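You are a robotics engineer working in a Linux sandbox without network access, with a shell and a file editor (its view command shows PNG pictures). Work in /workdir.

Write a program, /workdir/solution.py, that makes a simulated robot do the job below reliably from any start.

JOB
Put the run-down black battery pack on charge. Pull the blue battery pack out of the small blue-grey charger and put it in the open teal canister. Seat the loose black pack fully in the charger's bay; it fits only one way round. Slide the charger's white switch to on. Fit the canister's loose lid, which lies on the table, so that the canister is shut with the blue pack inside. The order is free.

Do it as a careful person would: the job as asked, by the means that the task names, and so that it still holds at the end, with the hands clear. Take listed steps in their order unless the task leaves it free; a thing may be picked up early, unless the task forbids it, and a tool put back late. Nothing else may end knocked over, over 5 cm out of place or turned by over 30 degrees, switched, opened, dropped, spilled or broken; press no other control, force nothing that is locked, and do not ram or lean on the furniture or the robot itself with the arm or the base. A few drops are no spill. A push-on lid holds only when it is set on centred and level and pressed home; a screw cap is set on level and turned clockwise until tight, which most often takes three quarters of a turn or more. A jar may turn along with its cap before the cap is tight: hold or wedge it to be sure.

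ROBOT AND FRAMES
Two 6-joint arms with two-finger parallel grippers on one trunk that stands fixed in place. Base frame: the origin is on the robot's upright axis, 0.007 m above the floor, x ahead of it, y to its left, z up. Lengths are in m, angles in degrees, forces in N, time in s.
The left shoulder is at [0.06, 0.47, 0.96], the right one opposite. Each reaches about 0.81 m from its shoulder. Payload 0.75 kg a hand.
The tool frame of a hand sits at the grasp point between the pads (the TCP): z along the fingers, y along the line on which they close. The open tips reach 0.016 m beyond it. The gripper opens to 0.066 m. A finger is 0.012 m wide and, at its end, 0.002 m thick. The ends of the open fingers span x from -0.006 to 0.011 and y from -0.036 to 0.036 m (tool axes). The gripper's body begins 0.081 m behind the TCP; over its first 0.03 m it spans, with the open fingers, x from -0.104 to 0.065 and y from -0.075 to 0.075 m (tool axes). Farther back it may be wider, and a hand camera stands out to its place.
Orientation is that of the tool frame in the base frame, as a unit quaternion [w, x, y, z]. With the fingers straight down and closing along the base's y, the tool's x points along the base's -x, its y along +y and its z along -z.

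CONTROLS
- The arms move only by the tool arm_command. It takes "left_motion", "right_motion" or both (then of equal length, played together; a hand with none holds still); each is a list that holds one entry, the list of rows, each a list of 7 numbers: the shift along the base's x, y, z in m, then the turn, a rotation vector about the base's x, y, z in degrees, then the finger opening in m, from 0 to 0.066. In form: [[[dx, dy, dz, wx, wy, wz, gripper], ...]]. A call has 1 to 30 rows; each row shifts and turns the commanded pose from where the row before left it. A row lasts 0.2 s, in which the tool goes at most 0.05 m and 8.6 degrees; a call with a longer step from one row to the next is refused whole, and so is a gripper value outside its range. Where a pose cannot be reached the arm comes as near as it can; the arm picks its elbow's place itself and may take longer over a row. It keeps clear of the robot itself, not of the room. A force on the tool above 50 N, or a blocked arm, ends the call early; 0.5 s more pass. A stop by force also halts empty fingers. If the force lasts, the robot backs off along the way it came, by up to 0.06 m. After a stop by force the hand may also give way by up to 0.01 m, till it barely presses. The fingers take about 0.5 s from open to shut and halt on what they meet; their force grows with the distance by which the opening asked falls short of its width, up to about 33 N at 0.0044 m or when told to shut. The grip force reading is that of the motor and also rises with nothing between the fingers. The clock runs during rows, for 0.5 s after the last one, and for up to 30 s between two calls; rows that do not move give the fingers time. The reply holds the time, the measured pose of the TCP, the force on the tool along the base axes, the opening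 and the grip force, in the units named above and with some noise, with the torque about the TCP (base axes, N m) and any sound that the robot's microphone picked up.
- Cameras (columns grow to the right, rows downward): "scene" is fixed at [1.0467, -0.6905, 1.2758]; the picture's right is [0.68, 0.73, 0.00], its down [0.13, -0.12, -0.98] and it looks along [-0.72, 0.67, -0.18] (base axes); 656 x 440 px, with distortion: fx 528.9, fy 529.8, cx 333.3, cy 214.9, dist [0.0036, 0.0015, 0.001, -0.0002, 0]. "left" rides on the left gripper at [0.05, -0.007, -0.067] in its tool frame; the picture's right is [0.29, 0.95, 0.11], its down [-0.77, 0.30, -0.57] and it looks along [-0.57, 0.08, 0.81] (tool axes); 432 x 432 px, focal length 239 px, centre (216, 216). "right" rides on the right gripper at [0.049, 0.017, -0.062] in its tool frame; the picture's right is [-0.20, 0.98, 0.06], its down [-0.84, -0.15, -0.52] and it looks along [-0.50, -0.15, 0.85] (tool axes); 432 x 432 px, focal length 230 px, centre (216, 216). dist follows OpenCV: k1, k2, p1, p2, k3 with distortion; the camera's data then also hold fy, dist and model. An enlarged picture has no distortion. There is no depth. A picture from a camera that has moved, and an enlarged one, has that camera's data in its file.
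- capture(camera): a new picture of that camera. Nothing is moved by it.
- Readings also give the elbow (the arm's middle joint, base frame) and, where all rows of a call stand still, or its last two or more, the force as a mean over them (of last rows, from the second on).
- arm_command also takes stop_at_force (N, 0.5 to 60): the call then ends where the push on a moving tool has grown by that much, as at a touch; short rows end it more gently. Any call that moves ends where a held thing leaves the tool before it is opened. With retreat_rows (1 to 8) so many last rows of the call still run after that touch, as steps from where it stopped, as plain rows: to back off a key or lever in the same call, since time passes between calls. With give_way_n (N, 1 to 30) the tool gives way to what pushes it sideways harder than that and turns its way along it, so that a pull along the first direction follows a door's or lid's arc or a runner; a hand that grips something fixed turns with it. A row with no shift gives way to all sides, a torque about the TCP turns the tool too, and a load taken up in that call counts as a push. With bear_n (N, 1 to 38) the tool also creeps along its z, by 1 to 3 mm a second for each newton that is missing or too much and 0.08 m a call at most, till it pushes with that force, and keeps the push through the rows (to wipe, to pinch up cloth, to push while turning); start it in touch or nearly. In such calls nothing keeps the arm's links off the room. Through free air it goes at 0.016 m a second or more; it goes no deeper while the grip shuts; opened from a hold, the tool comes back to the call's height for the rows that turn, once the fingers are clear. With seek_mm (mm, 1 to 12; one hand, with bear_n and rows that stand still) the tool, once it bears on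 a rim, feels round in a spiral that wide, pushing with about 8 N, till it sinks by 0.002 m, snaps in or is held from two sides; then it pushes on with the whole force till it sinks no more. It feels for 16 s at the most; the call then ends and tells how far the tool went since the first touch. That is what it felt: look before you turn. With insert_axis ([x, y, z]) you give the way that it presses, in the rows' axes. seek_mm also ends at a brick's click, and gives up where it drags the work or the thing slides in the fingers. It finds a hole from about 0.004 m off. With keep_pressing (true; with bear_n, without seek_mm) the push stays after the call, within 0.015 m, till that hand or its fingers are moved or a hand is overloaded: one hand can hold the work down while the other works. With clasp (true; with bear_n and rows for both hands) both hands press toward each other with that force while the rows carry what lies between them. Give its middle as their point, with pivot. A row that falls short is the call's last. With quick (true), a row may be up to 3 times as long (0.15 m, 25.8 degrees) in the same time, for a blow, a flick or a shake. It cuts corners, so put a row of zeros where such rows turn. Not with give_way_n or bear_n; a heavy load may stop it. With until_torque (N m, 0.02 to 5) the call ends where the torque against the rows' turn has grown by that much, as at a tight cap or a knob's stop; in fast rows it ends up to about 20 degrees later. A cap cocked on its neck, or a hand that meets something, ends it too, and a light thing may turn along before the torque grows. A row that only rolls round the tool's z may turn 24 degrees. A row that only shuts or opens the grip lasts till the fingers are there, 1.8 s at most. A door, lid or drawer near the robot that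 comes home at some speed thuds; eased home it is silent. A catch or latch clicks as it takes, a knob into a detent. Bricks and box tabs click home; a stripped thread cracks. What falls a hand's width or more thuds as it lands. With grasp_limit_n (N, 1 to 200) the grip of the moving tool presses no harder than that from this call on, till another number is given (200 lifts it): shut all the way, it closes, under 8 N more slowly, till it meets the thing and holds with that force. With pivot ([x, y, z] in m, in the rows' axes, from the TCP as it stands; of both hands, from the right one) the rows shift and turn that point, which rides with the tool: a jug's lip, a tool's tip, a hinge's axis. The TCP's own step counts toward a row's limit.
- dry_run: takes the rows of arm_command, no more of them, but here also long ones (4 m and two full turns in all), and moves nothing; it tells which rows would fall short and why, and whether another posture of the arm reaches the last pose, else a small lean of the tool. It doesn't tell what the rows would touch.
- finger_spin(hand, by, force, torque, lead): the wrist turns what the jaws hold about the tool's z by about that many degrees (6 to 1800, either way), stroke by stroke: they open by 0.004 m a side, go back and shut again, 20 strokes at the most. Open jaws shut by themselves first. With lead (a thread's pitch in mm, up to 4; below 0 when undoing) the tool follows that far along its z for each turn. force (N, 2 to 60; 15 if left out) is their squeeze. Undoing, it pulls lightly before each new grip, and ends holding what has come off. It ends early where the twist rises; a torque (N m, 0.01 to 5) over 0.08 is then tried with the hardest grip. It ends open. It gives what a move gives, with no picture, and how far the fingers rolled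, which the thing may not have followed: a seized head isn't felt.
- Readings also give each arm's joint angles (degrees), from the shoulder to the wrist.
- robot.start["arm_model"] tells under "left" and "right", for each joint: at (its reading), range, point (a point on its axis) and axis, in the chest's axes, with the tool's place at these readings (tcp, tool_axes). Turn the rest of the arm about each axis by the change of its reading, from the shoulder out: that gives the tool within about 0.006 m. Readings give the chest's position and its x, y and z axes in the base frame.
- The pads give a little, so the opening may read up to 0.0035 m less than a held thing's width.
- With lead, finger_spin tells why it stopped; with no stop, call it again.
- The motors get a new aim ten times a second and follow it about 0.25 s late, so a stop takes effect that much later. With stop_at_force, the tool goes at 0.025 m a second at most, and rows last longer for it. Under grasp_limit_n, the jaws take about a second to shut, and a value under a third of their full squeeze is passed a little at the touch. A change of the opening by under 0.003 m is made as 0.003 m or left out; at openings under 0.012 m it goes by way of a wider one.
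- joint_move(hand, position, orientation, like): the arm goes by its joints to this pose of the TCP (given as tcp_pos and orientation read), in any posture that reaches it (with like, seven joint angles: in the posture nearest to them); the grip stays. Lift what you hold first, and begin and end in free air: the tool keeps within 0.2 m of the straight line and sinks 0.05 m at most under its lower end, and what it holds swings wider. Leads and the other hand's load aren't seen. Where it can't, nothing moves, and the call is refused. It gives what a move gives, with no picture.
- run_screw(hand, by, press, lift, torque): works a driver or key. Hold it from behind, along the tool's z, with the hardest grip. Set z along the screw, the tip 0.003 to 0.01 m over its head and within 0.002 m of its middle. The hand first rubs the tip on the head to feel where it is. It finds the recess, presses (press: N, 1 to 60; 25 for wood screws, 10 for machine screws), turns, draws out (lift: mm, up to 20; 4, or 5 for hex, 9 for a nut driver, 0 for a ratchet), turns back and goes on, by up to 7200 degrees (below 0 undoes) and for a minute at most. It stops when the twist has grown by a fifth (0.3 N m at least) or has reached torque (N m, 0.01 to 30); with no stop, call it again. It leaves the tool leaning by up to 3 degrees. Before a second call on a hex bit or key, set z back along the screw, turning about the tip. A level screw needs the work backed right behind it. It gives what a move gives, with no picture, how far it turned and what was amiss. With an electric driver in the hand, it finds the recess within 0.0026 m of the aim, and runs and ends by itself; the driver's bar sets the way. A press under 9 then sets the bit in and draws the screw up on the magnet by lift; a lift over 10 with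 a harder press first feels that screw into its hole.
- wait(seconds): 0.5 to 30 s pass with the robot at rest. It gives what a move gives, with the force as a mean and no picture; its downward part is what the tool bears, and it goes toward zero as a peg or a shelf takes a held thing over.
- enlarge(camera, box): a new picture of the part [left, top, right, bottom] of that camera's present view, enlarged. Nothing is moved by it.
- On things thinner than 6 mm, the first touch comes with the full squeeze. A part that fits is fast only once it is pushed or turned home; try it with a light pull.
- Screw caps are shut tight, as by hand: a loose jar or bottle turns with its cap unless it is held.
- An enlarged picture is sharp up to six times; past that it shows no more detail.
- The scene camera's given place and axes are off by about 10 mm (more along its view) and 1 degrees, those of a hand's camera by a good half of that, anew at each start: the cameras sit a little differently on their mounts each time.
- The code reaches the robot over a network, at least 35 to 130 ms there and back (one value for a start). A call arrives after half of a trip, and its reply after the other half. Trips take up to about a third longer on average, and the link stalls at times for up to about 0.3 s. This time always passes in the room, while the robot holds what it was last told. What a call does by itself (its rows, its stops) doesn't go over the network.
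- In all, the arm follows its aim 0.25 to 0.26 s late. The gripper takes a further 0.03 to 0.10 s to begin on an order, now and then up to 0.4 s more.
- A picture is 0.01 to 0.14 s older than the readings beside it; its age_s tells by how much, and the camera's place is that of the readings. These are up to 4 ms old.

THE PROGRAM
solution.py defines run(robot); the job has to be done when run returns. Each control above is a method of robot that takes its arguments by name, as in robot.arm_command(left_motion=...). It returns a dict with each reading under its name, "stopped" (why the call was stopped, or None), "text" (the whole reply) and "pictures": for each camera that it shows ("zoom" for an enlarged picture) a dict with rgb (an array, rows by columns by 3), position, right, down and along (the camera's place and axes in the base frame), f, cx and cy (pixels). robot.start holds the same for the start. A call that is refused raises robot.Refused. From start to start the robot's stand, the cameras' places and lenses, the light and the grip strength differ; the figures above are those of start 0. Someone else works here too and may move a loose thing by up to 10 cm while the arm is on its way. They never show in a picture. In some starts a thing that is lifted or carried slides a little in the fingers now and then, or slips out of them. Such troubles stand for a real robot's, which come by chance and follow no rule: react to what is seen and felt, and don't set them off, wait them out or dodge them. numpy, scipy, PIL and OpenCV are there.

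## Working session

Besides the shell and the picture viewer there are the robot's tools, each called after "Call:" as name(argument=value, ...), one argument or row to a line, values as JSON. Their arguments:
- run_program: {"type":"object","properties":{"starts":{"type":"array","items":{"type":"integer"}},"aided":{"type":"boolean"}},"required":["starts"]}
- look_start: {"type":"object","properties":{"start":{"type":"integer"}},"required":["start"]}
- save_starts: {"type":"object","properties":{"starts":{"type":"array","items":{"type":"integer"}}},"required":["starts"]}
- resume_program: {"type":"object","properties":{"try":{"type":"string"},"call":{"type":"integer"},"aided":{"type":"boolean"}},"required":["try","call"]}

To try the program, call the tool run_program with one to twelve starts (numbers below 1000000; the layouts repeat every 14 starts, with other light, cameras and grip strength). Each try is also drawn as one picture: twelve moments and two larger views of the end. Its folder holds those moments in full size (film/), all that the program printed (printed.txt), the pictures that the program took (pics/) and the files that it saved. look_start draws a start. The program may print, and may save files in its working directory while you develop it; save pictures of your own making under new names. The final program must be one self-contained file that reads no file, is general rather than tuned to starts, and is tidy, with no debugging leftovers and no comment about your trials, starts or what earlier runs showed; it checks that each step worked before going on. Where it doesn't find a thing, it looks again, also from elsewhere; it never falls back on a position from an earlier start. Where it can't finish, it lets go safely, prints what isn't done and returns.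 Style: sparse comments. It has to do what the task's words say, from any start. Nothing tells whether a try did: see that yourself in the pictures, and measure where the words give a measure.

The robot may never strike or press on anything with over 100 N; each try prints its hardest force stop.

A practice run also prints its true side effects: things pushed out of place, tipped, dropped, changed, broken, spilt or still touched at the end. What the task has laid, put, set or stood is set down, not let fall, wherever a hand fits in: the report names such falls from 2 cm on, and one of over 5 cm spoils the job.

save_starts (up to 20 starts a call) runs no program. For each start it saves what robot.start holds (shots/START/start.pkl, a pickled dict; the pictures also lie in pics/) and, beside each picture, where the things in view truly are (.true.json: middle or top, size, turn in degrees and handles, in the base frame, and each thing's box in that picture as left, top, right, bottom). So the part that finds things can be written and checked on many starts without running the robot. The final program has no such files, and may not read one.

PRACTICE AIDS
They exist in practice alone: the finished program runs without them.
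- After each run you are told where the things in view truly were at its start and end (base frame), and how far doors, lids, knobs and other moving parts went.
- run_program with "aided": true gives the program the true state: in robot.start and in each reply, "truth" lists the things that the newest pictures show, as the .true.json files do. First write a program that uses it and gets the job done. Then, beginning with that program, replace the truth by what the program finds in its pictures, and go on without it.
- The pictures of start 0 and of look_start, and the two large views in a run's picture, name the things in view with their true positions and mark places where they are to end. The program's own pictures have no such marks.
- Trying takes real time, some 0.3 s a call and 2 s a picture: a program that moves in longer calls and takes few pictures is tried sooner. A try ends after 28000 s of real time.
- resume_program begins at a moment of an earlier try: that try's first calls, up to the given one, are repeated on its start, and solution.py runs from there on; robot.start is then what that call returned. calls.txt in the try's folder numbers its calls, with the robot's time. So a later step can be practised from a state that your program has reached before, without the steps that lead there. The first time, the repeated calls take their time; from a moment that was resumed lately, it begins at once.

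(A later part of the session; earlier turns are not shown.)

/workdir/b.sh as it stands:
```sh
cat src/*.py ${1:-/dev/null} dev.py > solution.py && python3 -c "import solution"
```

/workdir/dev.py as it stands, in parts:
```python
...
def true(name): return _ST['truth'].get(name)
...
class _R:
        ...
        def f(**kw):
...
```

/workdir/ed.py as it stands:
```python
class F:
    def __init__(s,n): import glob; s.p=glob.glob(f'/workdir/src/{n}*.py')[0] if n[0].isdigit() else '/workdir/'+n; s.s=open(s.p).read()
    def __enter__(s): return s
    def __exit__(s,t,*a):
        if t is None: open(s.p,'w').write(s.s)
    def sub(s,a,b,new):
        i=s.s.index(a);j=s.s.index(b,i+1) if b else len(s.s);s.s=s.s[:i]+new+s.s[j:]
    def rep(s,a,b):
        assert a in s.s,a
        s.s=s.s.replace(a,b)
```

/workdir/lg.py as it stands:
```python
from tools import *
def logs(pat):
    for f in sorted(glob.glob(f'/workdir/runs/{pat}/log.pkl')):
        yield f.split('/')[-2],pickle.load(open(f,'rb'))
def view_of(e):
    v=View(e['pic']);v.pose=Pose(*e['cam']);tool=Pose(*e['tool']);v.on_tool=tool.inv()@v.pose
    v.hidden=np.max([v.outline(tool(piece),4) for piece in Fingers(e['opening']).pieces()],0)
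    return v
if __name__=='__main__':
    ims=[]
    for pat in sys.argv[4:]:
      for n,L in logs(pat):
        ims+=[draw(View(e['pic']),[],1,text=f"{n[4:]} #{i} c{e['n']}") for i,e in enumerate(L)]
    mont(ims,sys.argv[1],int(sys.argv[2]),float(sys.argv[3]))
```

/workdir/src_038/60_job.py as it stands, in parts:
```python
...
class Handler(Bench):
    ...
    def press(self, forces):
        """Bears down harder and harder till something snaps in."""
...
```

```bash
cd /workdir && cat dev.py; cat ss.sh; cat x_drop.py
```

```text
# ---- development hooks
import pickle as _pk, time as _time
np.set_printoptions(precision=4, suppress=True, linewidth=200)
_LOG = []; _CAL = []; _ST = {'truth': {}, 't': 0}
_OUT = []
def dbg(*a): _OUT.append(' '.join(map(str, (f"[{_ST['t']:.0f}|{_ST.get('n',0)}]", *a))))
def true(name): return _ST['truth'].get(name)
def tshow(*names):
    for n in names:
        t = true(n)
        if t: dbg('  TRUE', n, t['centre'], t.get('yaw'), t.get('tilt'), t.get('now', ''))
class _R:
    def __init__(s, r): s.r = r; s.start = r.start; s.Refused = r.Refused; s.note(r.start)
    def note(s, x):
        for t in x.get('truth') or []: _ST['truth'][t['name']] = t
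        _ST['t'] = x.get('t', _ST['t']); _ST['x'] = x
    def __getattr__(s, k):
        def f(**kw):
            x = getattr(s.r, k)(**kw); _ST['n'] = _ST.get('n', 0) + 1; s.note(x)
            if k not in ('capture', 'enlarge'):
                extra = [l for l in x['text'].split('\n') if not l.startswith(('left_', 'right_', 'chest', 't:', 'stops so far')) and 'joints allow' not in l]
                if extra: dbg('  !!', ' | '.join(extra)[:260])
            else:
                _ST['pic'] = list(x['pictures'].values())[0]
                if 'heard' in x['text']: dbg('  !! capture', x['text'][:200])
            return x
        return f
_look = Arm.look
def _look2(s):
    v = _look(s); v.id = len(_LOG)
    _LOG.append(dict(pic=_ST['pic'], side=s.side, q=s.q, read=(s.read.p, s.read.R), tool=(s.pose.p, s.pose.R), cam=(v.pose.p, v.pose.R), opening=s.opening, truth=list(_ST['truth'].values()), t=_ST['t'], n=_ST['n'], fits=[]))
    return v
Arm.look = _look2
_NM = {'charger': 'battery charger', 'canister': 'canister', 'lid': 'lid', 'blue': 'blue battery pack', 'black': 'black battery pack', 'blue pack': 'blue battery pack', 'black pack': 'black battery pack', 'switch': 'charger switch'}
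def mm(v): return (np.asarray(v) * 1e3).round(1)
_note = Bench.note
def _note2(s, name, pose):
    c = s.arm.camera.inv() @ pose; _LOG[-1]['fits'].append((name, c.p, c.R, pose.score, getattr(pose.model, 'size', None)))
    s.table.surprise = -1; ok = _note(s, name, pose); t = true(_NM[name]); m = s.models[name]
    _ST['line'] += f" {name[:5]} {pose.score:.2f}/{s.table.surprise:.0f}" + ('' if ok else ' REJECTED') + (str(mm(s.table[name].p - [*t['centre'][:2], t['foot_top_z'][0]]).round().astype(int)) if t and ok and 'centre' in t else '')
    if s.table.perched.get(name): _ST['line'] += f' PERCH t{pose.tilt:.0f}'
    if isinstance(m, Pack) and m.top[2] < 1: _ST['line'] += f" LIE h{m.size[2] * 1e3:.0f} top{m.top.astype(int)} truetilt {t and t.get('tilt')}"
    return ok
Bench.note = _note2
for _n in ('blue_is_inside', 'switch_slid'):
    def _w(s, _f=getattr(Job, _n), _n=_n):
        r = _f(s); dbg('  check', _n, r); return r
    setattr(Job, _n, _w)
_pib = Job.pack_in_bay
def _pib2(s):
    r = _pib(s); dbg('  in_bay centre', mm(r([0, 0, .015]) + BAY - [0, 0, .019]), 'tilt', round(r.tilt), 'yaw', round(r.yaw, 1), rel('black', 'charger')); return r
Job.pack_in_bay = _pib2
_blook = Bench.look
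def _blook2(s, *w):
    _ST['line'] = ''; r = _blook(s, *w); dbg(f'  look#{len(_LOG) - 1}', ','.join(n[:5] for n in w), ':', _ST['line']); return r
Bench.look = _blook2
_reg = Bench.regard_load
def _reg2(s):
    g = s.grasp; _reg(s); h = s.grasp; P = s.arm.pose @ h; c = s.arm.camera.inv() @ P
    _LOG[-1]['fits'].append((s.held, c.p, c.R, getattr(h, 'score', 0), getattr(s.models[s.held], 'size', None)))
    _ST['line'] += ' HELD ' + ('lost' if h is g else f"{h.score:.2f} d{mm(h.p - g.p)} r{np.degrees(rotvec(h.R @ g.R.T)).round(1)} tilt {P.tilt:.0f}/{(true(_NM[s.held]) or {}).get('tilt')}")
Bench.regard_load = _reg2
def rel(a, b):
    a, b = true(_NM[a]), true(_NM[b])
    if not a or not b: return ''
    return f"{mm(about(Z, -b['yaw'] - 90) @ np.subtract(a['centre'], b['centre'])).round().astype(int)} {'now ' + str(a['now']) if 'now' in a else 'yaw %.0f' % wrap(a['yaw'] - b['yaw'])} tilt {a.get('tilt')}/{b.get('tilt')} @{mm(b['centre']).astype(int)}"
_PAIR = dict(put_back=('black', 'charger'), pull_blue=('blue', 'charger'), stow_blue=('blue', 'canister'), seat_black=('black', 'charger'), switch_on=('switch', 'charger'), shut_canister=('lid', 'canister'))
def _trace(cls, name):
    f = getattr(cls, name)
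    def g(s, *a, **k):
        _ST['mv'] = ''
        try: return f(s, *a, **k)
        finally:
            x = f"{_ST['mv']}" if isinstance(a[0], Pose) else mm(s.pose.p[2] - a[0]) if name == 'touch_down' else round(a[0], 4)
            dbg(' ', name, x, f"o{s.opening * 1e3:.1f} z{s.pose.p[2] * 1e3:.1f} L{angle(s.pose.R[:, 2], -Z):.0f} F{s.force[2]:.0f}", rel(*_ST['pair']) if 'pair' in _ST else '')
    setattr(cls, name, g)
for _n in ('settle', 'touch_down', 'bear', 'lift', 'grip'): _trace(Arm, _n)
_mv = Arm.move
def _mv2(s, t, *a, **k):
    _mv(s, t, *a, **k); _ST['mv'] = _ST.get('mv', '') + str(mm(s.pose.p - t.p).round().astype(int))
Arm.move = _mv2
_FOL = []; _fo = Arm.follow
def _fo2(s, path, opening=None, press=None):
    e = dict(side=s.side, q0=s.q, aim0=s.aim, path=np.array(path), press=press, held=s.opening < 0.05, n=_ST.get('n'))
    _fo(s, path, opening, press); T, J, pts = s.chain(s.q); _FOL.append(dict(e, q=s.q, aim=s.aim, way=s.way, J=J, pts=pts, T=(T.p, T.R)))
    if press and np.any(path[-1] != e['q0']): dbg('  pressmove', press, mm(s.pose.p - s.chain(path[-1])[0].p), f"o{s.opening * 1e3:.1f} L{angle(s.pose.R[:, 2], -Z):.1f} F{s.force.round()}", rel(*_ST['pair']))
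Arm.follow = _fo2
def _step(name):
    f = getattr(Job, name)
    def g(s, *a):
        _ST['pair'] = _PAIR[name]; dbg('STEP', name)
        try: return f(s, *a)
        except Trouble as e: dbg('TROUBLE', e); raise
    g.__name__ = name; setattr(Job, name, g)
if 'Job' in globals():
    for _n in _PAIR: _step(_n)
_run = run
def run(robot):
    t0 = _time.process_time()
    try: _run(_R(robot))
    except Trouble as e: dbg('ENDED', e)
    except Exception as e:
        import traceback; dbg('CRASH', repr(e), [(f.name, f.lineno) for f in traceback.extract_tb(e.__traceback__)][-5:])
    finally:
        _pk.dump(_LOG, open('log.pkl', 'wb')); _pk.dump(_FOL, open('fol.pkl', 'wb')); dbg('cpu', round(_time.process_time() - t0, 1), 'pics', len(_LOG)); open('dbg.txt', 'w').write('\n'.join(_OUT) + '\n')
# short summary of the last (or given) run
R=${1:-$(ls runs | tail -1 | cut -c1-3)}
for d in $(ls -d runs/$R*/); do echo "== $d $(grep -a 'grip 0.066' $d/dbg.txt | tail -1 | sed 's/.* F[-0-9]* //; s/@.*//') $(grep -a cpu $d/dbg.txt) sw $(grep -a 'check switch' $d/dbg.txt | awk '{printf $NF" "}')"; grep -a "TROUBLE\|CRASH\|ENDED\|stopped\|out of reach\|lost\|REJECTED\|thud\|inside False\|LIE\|PERCH" $d/dbg.txt | grep -av "click | stopped\|TROUBLE forced$" | sed 's/; the commanded.*//' | tr -s ' ' | cut -c1-${2:-150} | head -${3:-14}; done


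_travel0 = Bench.travel
_DROP = {}
def _travel1(s, target):
    arm = s.arm
    if 'rng' not in _DROP:
        rng = _DROP['rng'] = np.random.default_rng(int(arm.robot.start['pictures']['scene']['rgb'].sum()) % 100000)
        _DROP.update({'blue pack': rng.integers(0, 2), 'black pack': 0, 'lid': 0})
    if s.held and np.linalg.norm(target.p - arm.pose.p) > 0.05:
        _DROP[s.held] -= 1
        if _DROP[s.held] == -1:
            fo = arm.follow
            def cut(path, **k):
                n = int(_DROP['rng'].integers(3, len(path) + 1))
                fo(path[:n]); z = (arm.pose @ s.grasp).p[2] - s.table.height
                arm.grip(min(arm.opening + 0.008, OPEN)); arm.grip(0)
                dbg('TROUBLE forced drop', s.held, f'{n}/{len(path)} from {z * 1e3:.0f}mm')
                raise Trouble('forced')
            arm.follow = cut
            try: return _travel0(s, target)
            finally: del arm.follow
    return _travel0(s, target)
Bench.travel = _travel1
```

```bash
cd /workdir && ls runs | grep -a "^030" ; cat x_flip.py; for d in runs/030*; do ls $d; tail -25 $d/printed.txt | cut -c1-220; done; python3 - <<'E'
import json,glob
for s in (0,3,5000):
    t=json.load(open(glob.glob(f'shots/{s}/pics/*scene*.true.json')[0]))
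    for x in (t if isinstance(t,list) else t.get('things',t)):
        if 'batt' in x['name'] or 'switch' in x['name']: print(s,{k:v for k,v in x.items() if k not in('box',)})
E
```

```text
030_start4
030_start7


_seat0 = Job.seat_black
def _seat1(s, attempt):
    if not attempt: s.way_round['black pack'] = s.table['charger'].yaw + 180; s.table.put('black pack', s.table['black pack'] @ Pose(R=about(Z, 180)))
    return _seat0(s, attempt)
Job.seat_black = _seat1
calls.txt
dbg.txt
film
film.png
fol.pkl
log.pkl
pics
printed.txt
solution.py
[194|96]   look#19 canis :  HELD 0.88 d[-1.5 -5.   2. ] r[ 5.6 -0.9  4.7] tilt 8/8 canis 0.90/16[10 -3 -1]
[198|99]   look#20  :  HELD 0.91 d[-0.2 -0.1 -0.3] r[0.1 0.  0.1] tilt 1/1
[199|100]   settle [ 1  1 -2] o19.8 z1087.5 L41 F7 [-1  2 95] yaw -46 tilt 1/0 @[ 484 -102  966]
[201|101]   touch_down 5.8 o19.9 z1073.3 L43 F11 [-1  3 81] yaw -45 tilt 8/0 @[ 484 -103  967]
[202|102]   bear 6 o19.9 z1073.1 L43 F15 [-2  3 82] yaw -46 tilt 8/0 @[ 484 -102  966]
[204|103]   bear 12 o19.9 z1073.1 L42 F21 [-3  2 82] yaw -46 tilt 8/0 @[ 484 -102  966]
[205|104]   bear 18 o19.9 z1073.8 L42 F28 [-4  2 82] yaw -46 tilt 8/1 @[ 483 -103  967]
[206|105]   bear 24 o19.9 z1069.9 L41 F36 [-6  0 81] yaw -46 tilt 9/2 @[ 482 -104  968]
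[208|106]   bear 0 o19.9 z1069.6 L41 F4 [-6  0 82] yaw -46 tilt 10/2 @[ 481 -104  968]
[208|106] TROUBLE the lid does not snap on
[209|107]   grip 0 o19.9 z1069.6 L41 F6 [-6  0 82] yaw -46 tilt 10/2 @[ 481 -104  968]
[211|108]   lift 0.03 o19.9 z1097.2 L41 F-10 [ -7   0 112] yaw -46 tilt 10/0 @[ 483 -103  966]
[211|108] STEP shut_canister
[214|110]   look#21 canis :  HELD 0.56 d[7.5 6.4 3.4] r[-7.8  8.6 -5.3] tilt 12/10
[231|114]   look#22 canis :  HELD 0.64 d[ 0.7 -2.2 -1.4] r[2.5 0.  1.6] tilt 3/5 charg 0.84/6[ 9 -4 -1]
[234|116]   look#23 canis :  HELD 0.83 d[ 0.6  1.2 -3. ] r[-1.5 -1.5 -1. ] tilt 3/4 canis 0.97/3[11 -2 -1] charg 0.82/4[ 9 -4 -1]
[255|121]   look#24  :  HELD 0.89 d[ 0.2 -0.2 -0.4] r[0.4 0.7 0.2] tilt 1/1
[256|122]   settle [0 0 1] o19.9 z1084.2 L33 F7 [ 0  2 99] yaw -40 tilt 2/0 @[ 483 -103  966]
[258|123]   !! heard: snap
[260|124]   touch_down 0.1 o19.9 z1061.6 L33 F11 [ 0  1 75] yaw -40 tilt 1/1 @[ 483 -102  967]
[260|125]   bear 0 o19.9 z1061.5 L33 F5 [ 0  1 75] yaw -40 tilt 1/1 @[ 484 -102  967]
[263|126]   grip 0.066 o65.9 z1061.5 L33 F-4 [ 0  0 76] yaw -40 tilt 0/0 @[ 483 -103  966]
[266|127]   lift 0.04 o65.9 z1100.8 L33 F-11 [ 0  0 76] yaw -40 tilt 0/0 @[ 483 -103  966]
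[278|129] cpu 16.2 pics 25
                                                                                                                                                                                                                            
calls.txt
dbg.txt
film
film.png
fol.pkl
log.pkl
pics
printed.txt
solution.py
[146|77]   settle [ 0 -1  3][-1  1  0] o58.0 z947.9 L35 F1 [-28 -12  18] now 0.0 tilt None/0 @[555 179 925]
[148|78]   !! heard: click
[150|79]   grip 0.045 o45.0 z949.5 L35 F-3 [-28 -26  18] now 0.014 tilt None/0 @[555 179 925]
[153|80]   lift 0.04 o45.0 z986.2 L35 F-9 [-28 -26  18] now 0.014 tilt None/0 @[555 179 925]
[154|81]   grip 0.066 o66.0 z987.0 L35 F-8 [-28 -26  18] now 0.014 tilt None/0 @[555 179 925]
[154|82]   look#16 charg :  charg 0.91/1[-3 -2 -1]
[154|82]   check switch_slid 0.014
[154|82] STEP shut_canister
[173|86]   look#17 lid :  lid 0.95/2[-5  1 -1]
[177|89]   settle [0 2 0][0 0 0] o42.0 z950.5 L30 F6 [176  51 -46] yaw -29 tilt 0/0 @[428 341 974]
[178|90]   grip 0 o20.2 z949.9 L30 F9 [176  51 -46] yaw -29 tilt 0/0 @[428 341 974]
[180|91]   lift 0.015 o20.2 z966.4 L30 F-11 [177  52 -30] yaw -30 tilt 0/0 @[428 341 974]
[180|92]   look#18  :  HELD 0.89 d[0.7 0.3 0.3] r[-0.5  0.1 -0.3] tilt 0/0
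[189|95]   look#19 canis :  HELD 0.90 d[-2.  -0.3  0.7] r[ 0.4 -2.4  0.2] tilt 13/14
[205|99]   look#20 canis :  HELD 0.88 d[-0.6  2.   1.3] r[-2.3  0.3 -1.5] tilt 3/2
[207|101]   look#21 canis :  HELD 0.89 d[-0.1 -0.3 -0.4] r[ 0.4 -0.2  0.2] tilt 4/3 canis 0.97/2[-6  0 -1]
[229|106]   look#22  :  HELD 0.90 d[2.2 4.3 2. ] r[-5.3  3.6 -3.5] tilt 7/8
[231|108]   settle [-2  2 -4][ 1  0 -2] o19.9 z1098.5 L30 F-10 [-1 -1 99] yaw -38 tilt 1/0 @[428 341 974]
[236|111]   !! heard: snap
[237|112]   touch_down -4.4 o20.0 z1073.6 L31 F14 [ 1  0 76] yaw -37 tilt 1/0 @[429 341 974]
[238|113]   bear 0 o20.0 z1073.4 L30 F4 [ 1  0 75] yaw -37 tilt 1/0 @[429 341 974]
[240|114]   grip 0.066 o65.9 z1073.5 L30 F5 [ 0  0 75] yaw -37 tilt 0/0 @[429 342 974]
[243|115]   lift 0.04 o65.9 z1111.2 L30 F-9 [ 0  0 75] yaw -37 tilt 0/0 @[429 342 974]
[257|118] cpu 10.5 pics 23
                                                                                                                                                                                                                            
0 {'name': 'battery charger', 'centre': [0.597, 0.165, 0.912], 'size': [0.1, 0.1, 0.038], 'yaw': -95.0, 'tilt': 0, 'foot_top_z': [0.893, 0.931]}
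0 {'name': 'blue battery pack', 'centre': [0.617, 0.164, 0.941], 'size': [0.046, 0.024, 0.03], 'yaw': -95.0, 'tilt': 0, 'foot_top_z': [0.926, 0.956]}
0 {'name': 'black battery pack', 'centre': [0.389, 0.108, 0.908], 'size': [0.046, 0.024, 0.03], 'yaw': -112.0, 'tilt': 0, 'foot_top_z': [0.893, 0.923]}
0 {'name': 'charger switch', 'centre': [0.568, 0.156, 0.93], 'handles': [[0.568, 0.156, 0.931]], 'moves': 'slides', 'axis': [-0.09, -1.0, 0.0], 'now': 0.0, 'shut_open': [0.0, 0.014]}
3 {'name': 'battery charger', 'centre': [0.594, -0.115, 0.922], 'size': [0.1, 0.1, 0.038], 'yaw': -86.0, 'tilt': 0, 'foot_top_z': [0.903, 0.941]}
3 {'name': 'blue battery pack', 'centre': [0.614, -0.114, 0.952], 'size': [0.046, 0.024, 0.03], 'yaw': -86.0, 'tilt': 0, 'foot_top_z': [0.937, 0.967]}
3 {'name': 'black battery pack', 'centre': [0.414, -0.192, 0.918], 'size': [0.046, 0.024, 0.03], 'yaw': -80.0, 'tilt': 0, 'foot_top_z': [0.903, 0.933]}
3 {'name': 'charger switch', 'centre': [0.567, -0.129, 0.94], 'handles': [[0.567, -0.129, 0.941]], 'moves': 'slides', 'axis': [0.07, -1.0, 0.0], 'now': 0.0, 'shut_open': [0.0, 0.014]}
3 {'name': 'battery charger cord', 'centre': [0.596, -0.329, 0.915], 'corners': [[0.637, -0.433, 0.954], [0.597, -0.166, 0.911], [0.597, -0.166, 0.911], [0.607, -0.44, 0.922]], 'top_z': 0.961}
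3 {'name': 'battery charger plug', 'centre': [0.667, -0.431, 0.943], 'size': [0.036, 0.04, 0.043], 'yaw': -86.0, 'tilt': 0, 'foot_top_z': [0.922, 0.965]}
5000 {'name': 'battery charger', 'centre': [0.574, -0.164, 0.916], 'size': [0.1, 0.1, 0.038], 'yaw': -90.0, 'tilt': 0, 'foot_top_z': [0.897, 0.935]}
5000 {'name': 'blue battery pack', 'centre': [0.594, -0.164, 0.945], 'size': [0.046, 0.024, 0.03], 'yaw': -90.0, 'tilt': 0, 'foot_top_z': [0.93, 0.96]}
5000 {'name': 'black battery pack', 'centre': [0.38, -0.26, 0.912], 'size': [0.046, 0.024, 0.03], 'yaw': -107.0, 'tilt': 0, 'foot_top_z': [0.897, 0.927]}
5000 {'name': 'charger switch', 'centre': [0.546, -0.176, 0.934], 'handles': [[0.546, -0.176, 0.935]], 'moves': 'slides', 'axis': [0.0, -1.0, 0.0], 'now': 0.0, 'shut_open': [0.0, 0.014]}
5000 {'name': 'battery charger cord', 'centre': [0.561, -0.378, 0.909], 'corners': [[0.595, -0.484, 0.948], [0.574, -0.215, 0.905], [0.574, -0.215, 0.905], [0.564, -0.489, 0.915]], 'top_z': 0.954}
```

```bash
cd /workdir && python3 - <<'E'
import json,glob,os,pickle
import numpy as np
out=[]
for d in sorted(glob.glob('shots/*')):
    t=json.load(open(glob.glob(f'{d}/pics/*scene*.true.json')[0]))
    t={x['name']:x for x in (t if isinstance(t,list) else t.get('things',t))}
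    if 'black battery pack' in t and 'battery charger' in t:
        out.append((int(os.path.basename(d)),int((t['black battery pack']['yaw']-t['battery charger']['yaw']+180)%360-180), t['black battery pack']['tilt']))
print(sorted(out))
# moved by the disturber
for d in sorted(glob.glob('runs/03[1-8]*')):
    try: L=pickle.load(open(d+'/log.pkl','rb'))
    except Exception: continue
    prev={}
    for e in L[:14]:
        for t in e['truth']:
            n=t['name']
            if n in('black battery pack','lid','canister','battery charger'):
                if n in prev and np.linalg.norm(np.subtract(t['centre'],prev[n]['centre']))>0.025 and abs(t['centre'][2]-prev[n]['centre'][2])<0.002:
                    print(d[5:],n,'t',round(e['t']),np.subtract(t['centre'],prev[n]['centre']).round(3),t['yaw']-prev[n]['yaw'])
                prev[n]=t
E
```

```text
[(0, -17, 0), (1, 1, 0), (2, -17, 0), (3, 6, 0), (4, -15, 0), (5, 13, 0), (6, 5, 0), (7, 8, 0), (8, -13, 0), (9, 14, 0), (10, 17, 0), (11, 1, 0), (12, 2, 0), (13, 6, 0), (14, -17, 0), (15, 1, 0), (16, -17, 0), (17, 6, 0), (18, -15, 0), (19, 13, 0), (28, -17, 0), (29, 1, 0), (100, -17, 0), (101, 6, 0), (102, -15, 0), (103, 13, 0), (104, 5, 0), (105, 8, 0), (106, -13, 0), (107, 14, 0), (108, 17, 0), (109, 1, 0), (110, 2, 0), (111, 6, 0), (5000, -17, 0), (77777, 8, 0), (123456, -15, 0), (654321, 6, 0), (900001, 1, 0), (999999, 8, 0)]
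032_start20 battery charger t 54 [-0.026 -0.006  0.   ] -2.0
038_start41 black battery pack t 118 [0.057 0.004 0.   ] -3.0
038_start41 black battery pack t 121 [0.036 0.002 0.   ] -2.0
```

```bash
cd /workdir && python3 - <<'E'
import json,glob,os,pickle
import numpy as np
lay={}
for s in range(14):
    t=json.load(open(glob.glob(f'shots/{s}/pics/*scene*.true.json')[0]))
    lay[s]={x['name']:x for x in (t if isinstance(t,list) else t.get('things',t))}
for d in sorted(glob.glob('runs/0[123]*')):
    try: L=pickle.load(open(d+'/log.pkl','rb'))
    except Exception: continue
    s=int(d.split('start')[1].split('_')[0])
    prev={n:dict(t) for n,t in lay[s%14].items()}
    first=set()
    for e in L:
        if not isinstance(e,dict) or 'truth' not in e: continue
        for t in e['truth']:
            n=t['name']
            if n in('black battery pack','lid','canister','battery charger'):
                if n in prev and np.linalg.norm(np.subtract(t['centre'],prev[n]['centre'])[:2])>0.02 and abs(t['centre'][2]-prev[n]['centre'][2])<(0.002 if n in first else 0.02):
                    print(d[5:],n,'t',round(e.get('t',0)),np.subtract(t['centre'],prev[n]['centre']).round(3),t['yaw']-prev[n]['yaw'])
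                prev[n]=t; first.add(n)
E
```

```text
010_start6 black battery pack t 34 [0.045 0.061 0.   ] -5.0
011_start10 black battery pack t 37 [-0.053 -0.059  0.   ] -2.0
020_start14 battery charger t 54 [-0.022  0.01   0.   ] 3.0
021_start14 black battery pack t 112 [-0.017  0.071  0.   ] -1.0
026_start15 black battery pack t 108 [0.059 0.011 0.   ] -2.0
026_start15 black battery pack t 111 [0.024 0.003 0.   ] -6.0
028_start5 black battery pack t 119 [ 0.003 -0.06   0.   ] -3.0
029_start7 lid t 199 [ 0.005 -0.099  0.001] -15.0
031_start28 lid t 222 [ 0.004 -0.097 -0.001] -13.0
031_start28 lid t 226 [ 0.001  0.191 -0.002] 28.0
031_start28 lid t 231 [-0.094 -0.128  0.   ] 8.0
031_start28 lid t 273 [ 0.227 -0.016  0.   ] 8.0
031_start28 lid t 295 [ 0.003 -0.097 -0.001] -13.0
031_start28 lid t 299 [0.001 0.192 0.001] 29.0
031_start28 lid t 304 [-0.095 -0.13   0.001] 7.0
031_start28 lid t 368 [ 0.001 -0.102 -0.001] -14.0
031_start28 lid t 372 [ 0.002  0.194 -0.002] 30.0
031_start28 lid t 377 [-0.096 -0.13   0.002] 7.0
031_start28 lid t 403 [ 0.003 -0.096 -0.001] -13.0
031_start28 lid t 412 [-0.091 -0.13   0.001] 7.0
031_start28 lid t 417 [ 0.224 -0.015  0.   ] 8.0
031_start28 lid t 438 [ 0.004 -0.098 -0.001] -13.0
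031_start28 lid t 442 [-0.001  0.192  0.   ] 29.0
031_start28 lid t 447 [-0.094 -0.131  0.001] 7.0
032_start20 battery charger t 54 [-0.026 -0.006  0.   ] -2.0
032_start20 battery charger t 207 [0.028 0.003 0.   ] -1.0
032_start20 black battery pack t 207 [0.028 0.003 0.   ] 0.0
037_start37 black battery pack t 205 [0.024 0.046 0.   ] -2.0
038_start41 black battery pack t 118 [0.057 0.004 0.   ] -3.0
038_start41 black battery pack t 121 [0.036 0.002 0.   ] -2.0
```

```bash
cd /workdir && python3 - <<'E'
from ed import F
with F('60') as f:
    f.rep("self.press((14, 24, 32, 40))","self.press((14, 24, 32, 40, 46))")
E
./b.sh x_drop.py && echo ok
```

```text
ok
```

Call:
run_program(
  starts=[30,31,32,33],
  aided=true,
)

```text
start 30: the program ran to its end; ended at 370 s after 194 calls; force stops 0; side effects: none; picture: runs/039_start30/film.png
truly, at the start (base frame, m): battery charger middle [0.574, -0.164, 0.916], turned -90.0 degrees; blue battery pack middle [0.594, -0.164, 0.945], turned -90.0 degrees; canister middle [0.433, -0.004, 0.964], turned -90.0 degrees; black battery pack middle [0.38, -0.26, 0.912], turned -107.0 degrees; charger bay top [0.594, -0.164, 0.931], turned -90.0 degrees; charger switch middle [0.546, -0.176, 0.934], slid to 0.0 (shut 0.0, open 0.014); wooden word sign middle [0.642, 0.596, 0.943], turned -68.0 degrees; battery charger cord middle [0.561, -0.378, 0.909]
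truly, at the end (base frame, m): battery charger middle [0.575, -0.162, 0.916], turned -90.0 degrees; canister middle [0.432, -0.002, 0.964], turned -91.0 degrees; black battery pack middle [0.595, -0.163, 0.946], turned -90.0 degrees; charger bay top [0.595, -0.162, 0.931], turned -90.0 degrees; charger switch middle [0.547, -0.188, 0.934], slid to 0.014 (shut 0.0, open 0.014); wooden word sign middle [0.642, 0.596, 0.943], turned -68.0 degrees; battery charger cord middle [0.562, -0.377, 0.909]; battery charger plug middle [0.625, -0.484, 0.937], turned -90.0 degrees
truly, parts that move: charger switch slides from 0 (shut) to 14 (open) mm: 0 at the start, 0 to 14 on the way, 14 at the end; yellow pig body turns from -22 (shut) to 22 (open) degrees: 0 at the start, 0 to 0 on the way, 0 at the end

start 31: the program ran to its end; ended at 428 s after 233 calls; force stops 2, the hardest at 50 N; side effects: none; picture: runs/039_start31/film.png
truly, at the start (base frame, m): battery charger middle [0.594, -0.115, 0.922], turned -86.0 degrees; blue battery pack middle [0.614, -0.114, 0.952], turned -86.0 degrees; canister middle [0.443, 0.035, 0.971], turned -86.0 degrees; black battery pack middle [0.414, -0.192, 0.918], turned -80.0 degrees; charger bay top [0.614, -0.114, 0.937], turned -86.0 degrees; charger switch middle [0.567, -0.129, 0.94], slid to 0.0 (shut 0.0, open 0.014); wooden word sign middle [0.485, 0.64, 0.947], turned -64.0 degrees; battery charger cord middle [0.596, -0.329, 0.915]; battery charger plug middle [0.667, -0.431, 0.943], turned -86.0 degrees
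truly, at the end (base frame, m): battery charger middle [0.584, -0.118, 0.922], turned -85.0 degrees; canister middle [0.443, 0.035, 0.971], turned -86.0 degrees; black battery pack middle [0.604, -0.117, 0.952], turned -85.0 degrees; charger bay top [0.604, -0.117, 0.937], turned -85.0 degrees; charger switch middle [0.558, -0.147, 0.94], slid to 0.014 (shut 0.0, open 0.014); wooden word sign middle [0.485, 0.64, 0.947], turned -64.0 degrees; battery charger cord middle [0.591, -0.332, 0.915]; tall metal bird middle [0.784, 0.408, 1.331], turned -107.0 degrees
truly, parts that move: charger switch slides from 0 (shut) to 14 (open) mm: 0 at the start, 0 to 14 on the way, 14 at the end; yellow pig body turns from -22 (shut) to 22 (open) degrees: 0 at the start, 0 to 0 on the way, 0 at the end

start 32: the program ran to its end; ended at 459 s after 224 calls; force stops 0; side effects: none; picture: runs/039_start32/film.png
truly, at the start (base frame, m): battery charger middle [0.611, -0.273, 0.918], turned -95.0 degrees; blue battery pack middle [0.631, -0.274, 0.947], turned -95.0 degrees; canister middle [0.485, -0.101, 0.966], turned -95.0 degrees; black battery pack middle [0.44, -0.34, 0.914], turned -110.0 degrees; charger bay top [0.631, -0.274, 0.933], turned -95.0 degrees; charger switch middle [0.582, -0.282, 0.936], slid to 0.0 (shut 0.0, open 0.014)
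truly, at the end (base frame, m): battery charger middle [0.609, -0.273, 0.918], turned -95.0 degrees; canister middle [0.486, -0.101, 0.966], turned -95.0 degrees; black battery pack middle [0.56, -0.353, 0.914], turned 2.0 degrees; charger bay top [0.629, -0.275, 0.933], turned -95.0 degrees; charger switch middle [0.58, -0.282, 0.936], slid to 0.0 (shut 0.0, open 0.014); battery charger cord middle [0.579, -0.485, 0.911]
truly, parts that move: charger switch slides from 0 (shut) to 14 (open) mm: 0 at the start, 0 to 0 on the way, 0 at the end; yellow pig body turns from -22 (shut) to 22 (open) degrees: 0 at the start, 0 to 0 on the way, 0 at the end
Not done: seat the black pack (the fingers missed the black pack).
Not done: see that the charger is in its place.
Not done: switch the charger on.

start 33: the program ran to its end; ended at 816 s after 425 calls; force stops 0; side effects: spare battery was dropped, not set down; picture: runs/039_start33/film.png
truly, at the start (base frame, m): battery charger middle [0.611, 0.121, 0.916], turned -84.0 degrees; blue battery pack middle [0.631, 0.124, 0.945], turned -84.0 degrees; canister middle [0.454, 0.265, 0.964], turned -84.0 degrees; black battery pack middle [0.438, 0.0, 0.912], turned -71.0 degrees; charger bay top [0.631, 0.124, 0.931], turned -84.0 degrees; charger switch middle [0.584, 0.106, 0.934], slid to 0.0 (shut 0.0, open 0.014)
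truly, at the end (base frame, m): battery charger middle [0.605, 0.125, 0.916], turned -83.0 degrees; canister middle [0.454, 0.265, 0.964], turned -84.0 degrees; black battery pack middle [0.624, 0.127, 0.946], turned -84.0 degrees; charger bay top [0.625, 0.127, 0.931], turned -83.0 degrees; charger switch middle [0.58, 0.096, 0.934], slid to 0.014 (shut 0.0, open 0.014); lid middle [0.294, 0.393, 0.92], turned 159.0 degrees
truly, parts that move: charger switch slides from 0 (shut) to 14 (open) mm: 0 at the start, 0 to 14 on the way, 14 at the end; yellow pig body turns from -22 (shut) to 22 (open) degrees: 0 at the start, 0 to 0 on the way, 0 at the end
Not done: shut the canister (cannot find the lid).
```

```bash
cd /workdir && ./ss.sh 039 170 30
```

```text
== runs/039_start30/ [ 0  0 76] yaw 56 tilt 0/0  [370|194] cpu 22.1 pics 39 sw 0.012 
[87|45] !! heard: thud
[88|46] TROUBLE forced drop blue pack 10/23 from 161mm
[183|88] !! heard: thud
[184|89] TROUBLE forced drop black pack 13/23 from 92mm
[277|150] TROUBLE forced drop lid 3/21 from 73mm
== runs/039_start31/ [ 0  0 75] yaw 32 tilt 0/0  [428|233] cpu 37.7 pics 46 sw 0.012 
[66|35] !! heard: thud
[67|36] TROUBLE forced drop blue pack 16/25 from 98mm
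[153|76] TROUBLE forced drop black pack 23/24 from 64mm
[165|82] look#19 black : charg 0.86/7[ 6 12 -6] lid 0.97/15[ 5 9 -5] black 0.95/-1[ 8 10 -3] PERCH t6
[172|84] look#20 black : charg 0.82/8[ 6 8 -5] lid 0.99/2[ 5 9 -5] black 0.87/-1[ 8 10 -5] PERCH t7
[176|86] look#21 black : charg 0.83/2[ 6 8 -6] black 0.94/-1[ 5 7 -4] PERCH t5
[228|125] !! stopped in row 3 (right hand): the force on the tool passed its limit at 50 N (the readings are from after the stop)
[232|127] TROUBLE the black pack does not snap in
[240|133] look#28 black : charg 0.92/3[ 6 9 -6] black 0.98/-1[ 4 8 -1] PERCH t2
[290|173] !! stopped in row 3 (right hand): the force on the tool passed its limit at 50 N (the readings are from after the stop)
[341|199] !! heard: thud
[342|200] TROUBLE forced drop lid 7/33 from 133mm
== runs/039_start32/ [ 0  0 76] yaw -44 tilt 0/0  [459|224] cpu 28.3 pics 43 sw 
[94|46] !! heard: thud
[95|47] TROUBLE forced drop blue pack 13/20 from 161mm
[191|89] TROUBLE forced drop black pack 14/21 from 81mm
[196|93] look#18 black : charg 0.95/6[10 -5 -1] black 0.94/-1[73 73 39] PERCH t8 LIE h24 top[-1 0 0] truetilt 0
[203|95] look#19 black : charg 0.92/1[10 -5 -1] lid 0.98/2[10 -6 -1] black 0.99/-1[75 69 40] PERCH t15 LIE h24 top[1 0 0] truetilt 0
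[208|97] look#20 black : charg 0.94/0[10 -5 -1] black 0.93/-1[81 70 37] PERCH t1 LIE h24 top[-1 0 0] truetilt 0
[211|99] look#21 black : charg 0.97/5[10 -5 -2] black 0.96/-1[77 72 38] PERCH t2 LIE h24 top[-1 0 0] truetilt 0
[216|103] TROUBLE the fingers missed the black pack
[224|108] look#22 black : charg 0.96/1[10 -5 -2] black 0.97/-1[77 70 38] PERCH t5 LIE h24 top[1 0 0] truetilt 0
[240|112] look#23 black : charg 0.95/3[10 -5 -2] black 0.97/-1[81 68 37] PERCH t2 LIE h24 top[1 0 0] truetilt 0
[255|116] look#24 black : charg 0.97/1[10 -5 -2] black 0.95/-1[81 68 38] PERCH t5 LIE h24 top[1 0 0] truetilt 0
[270|120] look#25 black : charg 0.94/7[10 -5 -2] black 0.95/-1[81 71 38] PERCH t5 LIE h24 top[1 0 0] truetilt 0
[285|124] look#26 black : charg 0.96/3[10 -5 -2] black 0.97/-1[78 72 37] PERCH t1 LIE h24 top[1 0 0] truetilt 0
[290|127] TROUBLE the fingers missed the black pack
[297|132] look#27 black : charg 0.96/1[10 -5 -3] black 0.98/-1[81 71 37] PERCH t4 LIE h24 top[-1 0 0] truetilt 0
[300|134] look#28 black : charg 0.93/3[10 -5 -3] black 0.90/-1[75 69 36] PERCH t2 LIE h24 top[-1 0 0] truetilt 0
[305|137] TROUBLE the fingers missed the black pack
[312|142] look#29 black : charg 0.96/1[10 -5 -3] black 0.90/-1[76 69 38] PERCH t7 LIE h24 top[-1 0 0] truetilt 0
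[317|145] TROUBLE the fingers missed the black pack
[323|150] look#30 black : charg 0.94/1[10 -5 -3] black 0.93/-1[74 73 36] PERCH t2 LIE h24 top[-1 0 0] truetilt 0
[327|153] TROUBLE the fingers missed the black pack
[334|158] look#31 black : charg 0.95/1[10 -5 -3] black 0.94/-1[74 72 37] PERCH t2 LIE h24 top[-1 0 0] truetilt 0
[339|161] TROUBLE the fingers missed the black pack
[346|166] look#32 black : charg 0.94/0[10 -5 -3] black 0.91/-1[74 69 36] PERCH t2 LIE h24 top[-1 0 0] truetilt 0
[351|169] TROUBLE the fingers missed the black pack
[393|188] TROUBLE forced drop lid 18/25 from 188mm
[398|192] look#35 lid : lid 0.95/-1[ 9 -8 13] PERCH t12
[415|196] look#36 lid : canis 0.80/9[11 -7 -3] lid 0.95/-1[ 8 -8 12] PERCH t11
[419|198] look#37 lid : canis 0.89/162 REJECTED lid 0.86/-1[ 8 -7 13] PERCH t13
== runs/039_start33/ [-146  144  -44] yaw -117 tilt 149/0  [816|425] cpu 103.9 pics 158 sw 0.014 
[44|24] !! stopped in row 7 (left hand): the held thing left the tool
[44|24] TROUBLE the arm was stopped
[94|43] look#12 blue : canis 0.98/1[-9 -3 -4] charg 0.80/1[-8 -5 -4] blue 0.87/-1[-6 -5 2] PERCH t16 LIE h24 top[1 0 0] truetilt 106
[135|54] look#17 blue : canis 0.98/3[-8 -3 -2] charg 0.84/2[-9 -5 -2] lid 0.97/10[-7 -2 -2] blue 0.95/-1[-3 -6 3] PERCH t21 LIE h24 top[1 0 0] truetilt 106
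[143|57] look#18 blue : charg 0.82/2[-8 -5 -2] blue 0.88/-1[-4 -4 4] PERCH t22 LIE h24 top[-1 0 0] truetilt 106
[190|80] !! heard: thud
[191|81] TROUBLE forced drop blue pack 27/31 from 227mm
[226|99] !! stopped in row 5 (left hand): the held thing left the tool
[226|99] TROUBLE the arm was stopped
[324|157] !! heard: thud
[326|158] TROUBLE forced drop lid 22/25 from 188mm
[400|196] TROUBLE cannot find the lid
[466|234] TROUBLE cannot find the lid
[533|271] TROUBLE cannot find the lid
[599|308] TROUBLE cannot find the lid
[667|345] TROUBLE cannot find the lid
[735|383] TROUBLE cannot find the lid
[803|420] TROUBLE cannot find the lid
```

```bash
cd /workdir && cat sh.py && python3 sh.py 1.5 3 039_start32:18,19,21
```

```text
# sh.py run idx,idx.. [k] [ncols] : pictures with the fits drawn
from lg import *
MOD={'charger':charger_model(switch_box()),'canister':CANISTER,'lid':LID}
ims=[];k=float(sys.argv[1]);nc=int(sys.argv[2])
for arg in sys.argv[3:]:
    pat,idx=arg.split(':')
    for n,L in logs(pat):
        for i in (range(len(L)) if idx=='' else map(int,idx.split(','))):
            e=L[i];v=view_of(e)
            ims.append(draw(v,[(MOD.get(f[0]) or Pack(*f[4:]),v.pose@Pose(f[1],f[2])) for f in e['fits']],2,text=f"{n} #{i} t{e['t']:.0f}"))
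mont(ims,'pics/a.png',nc,k/2)
```

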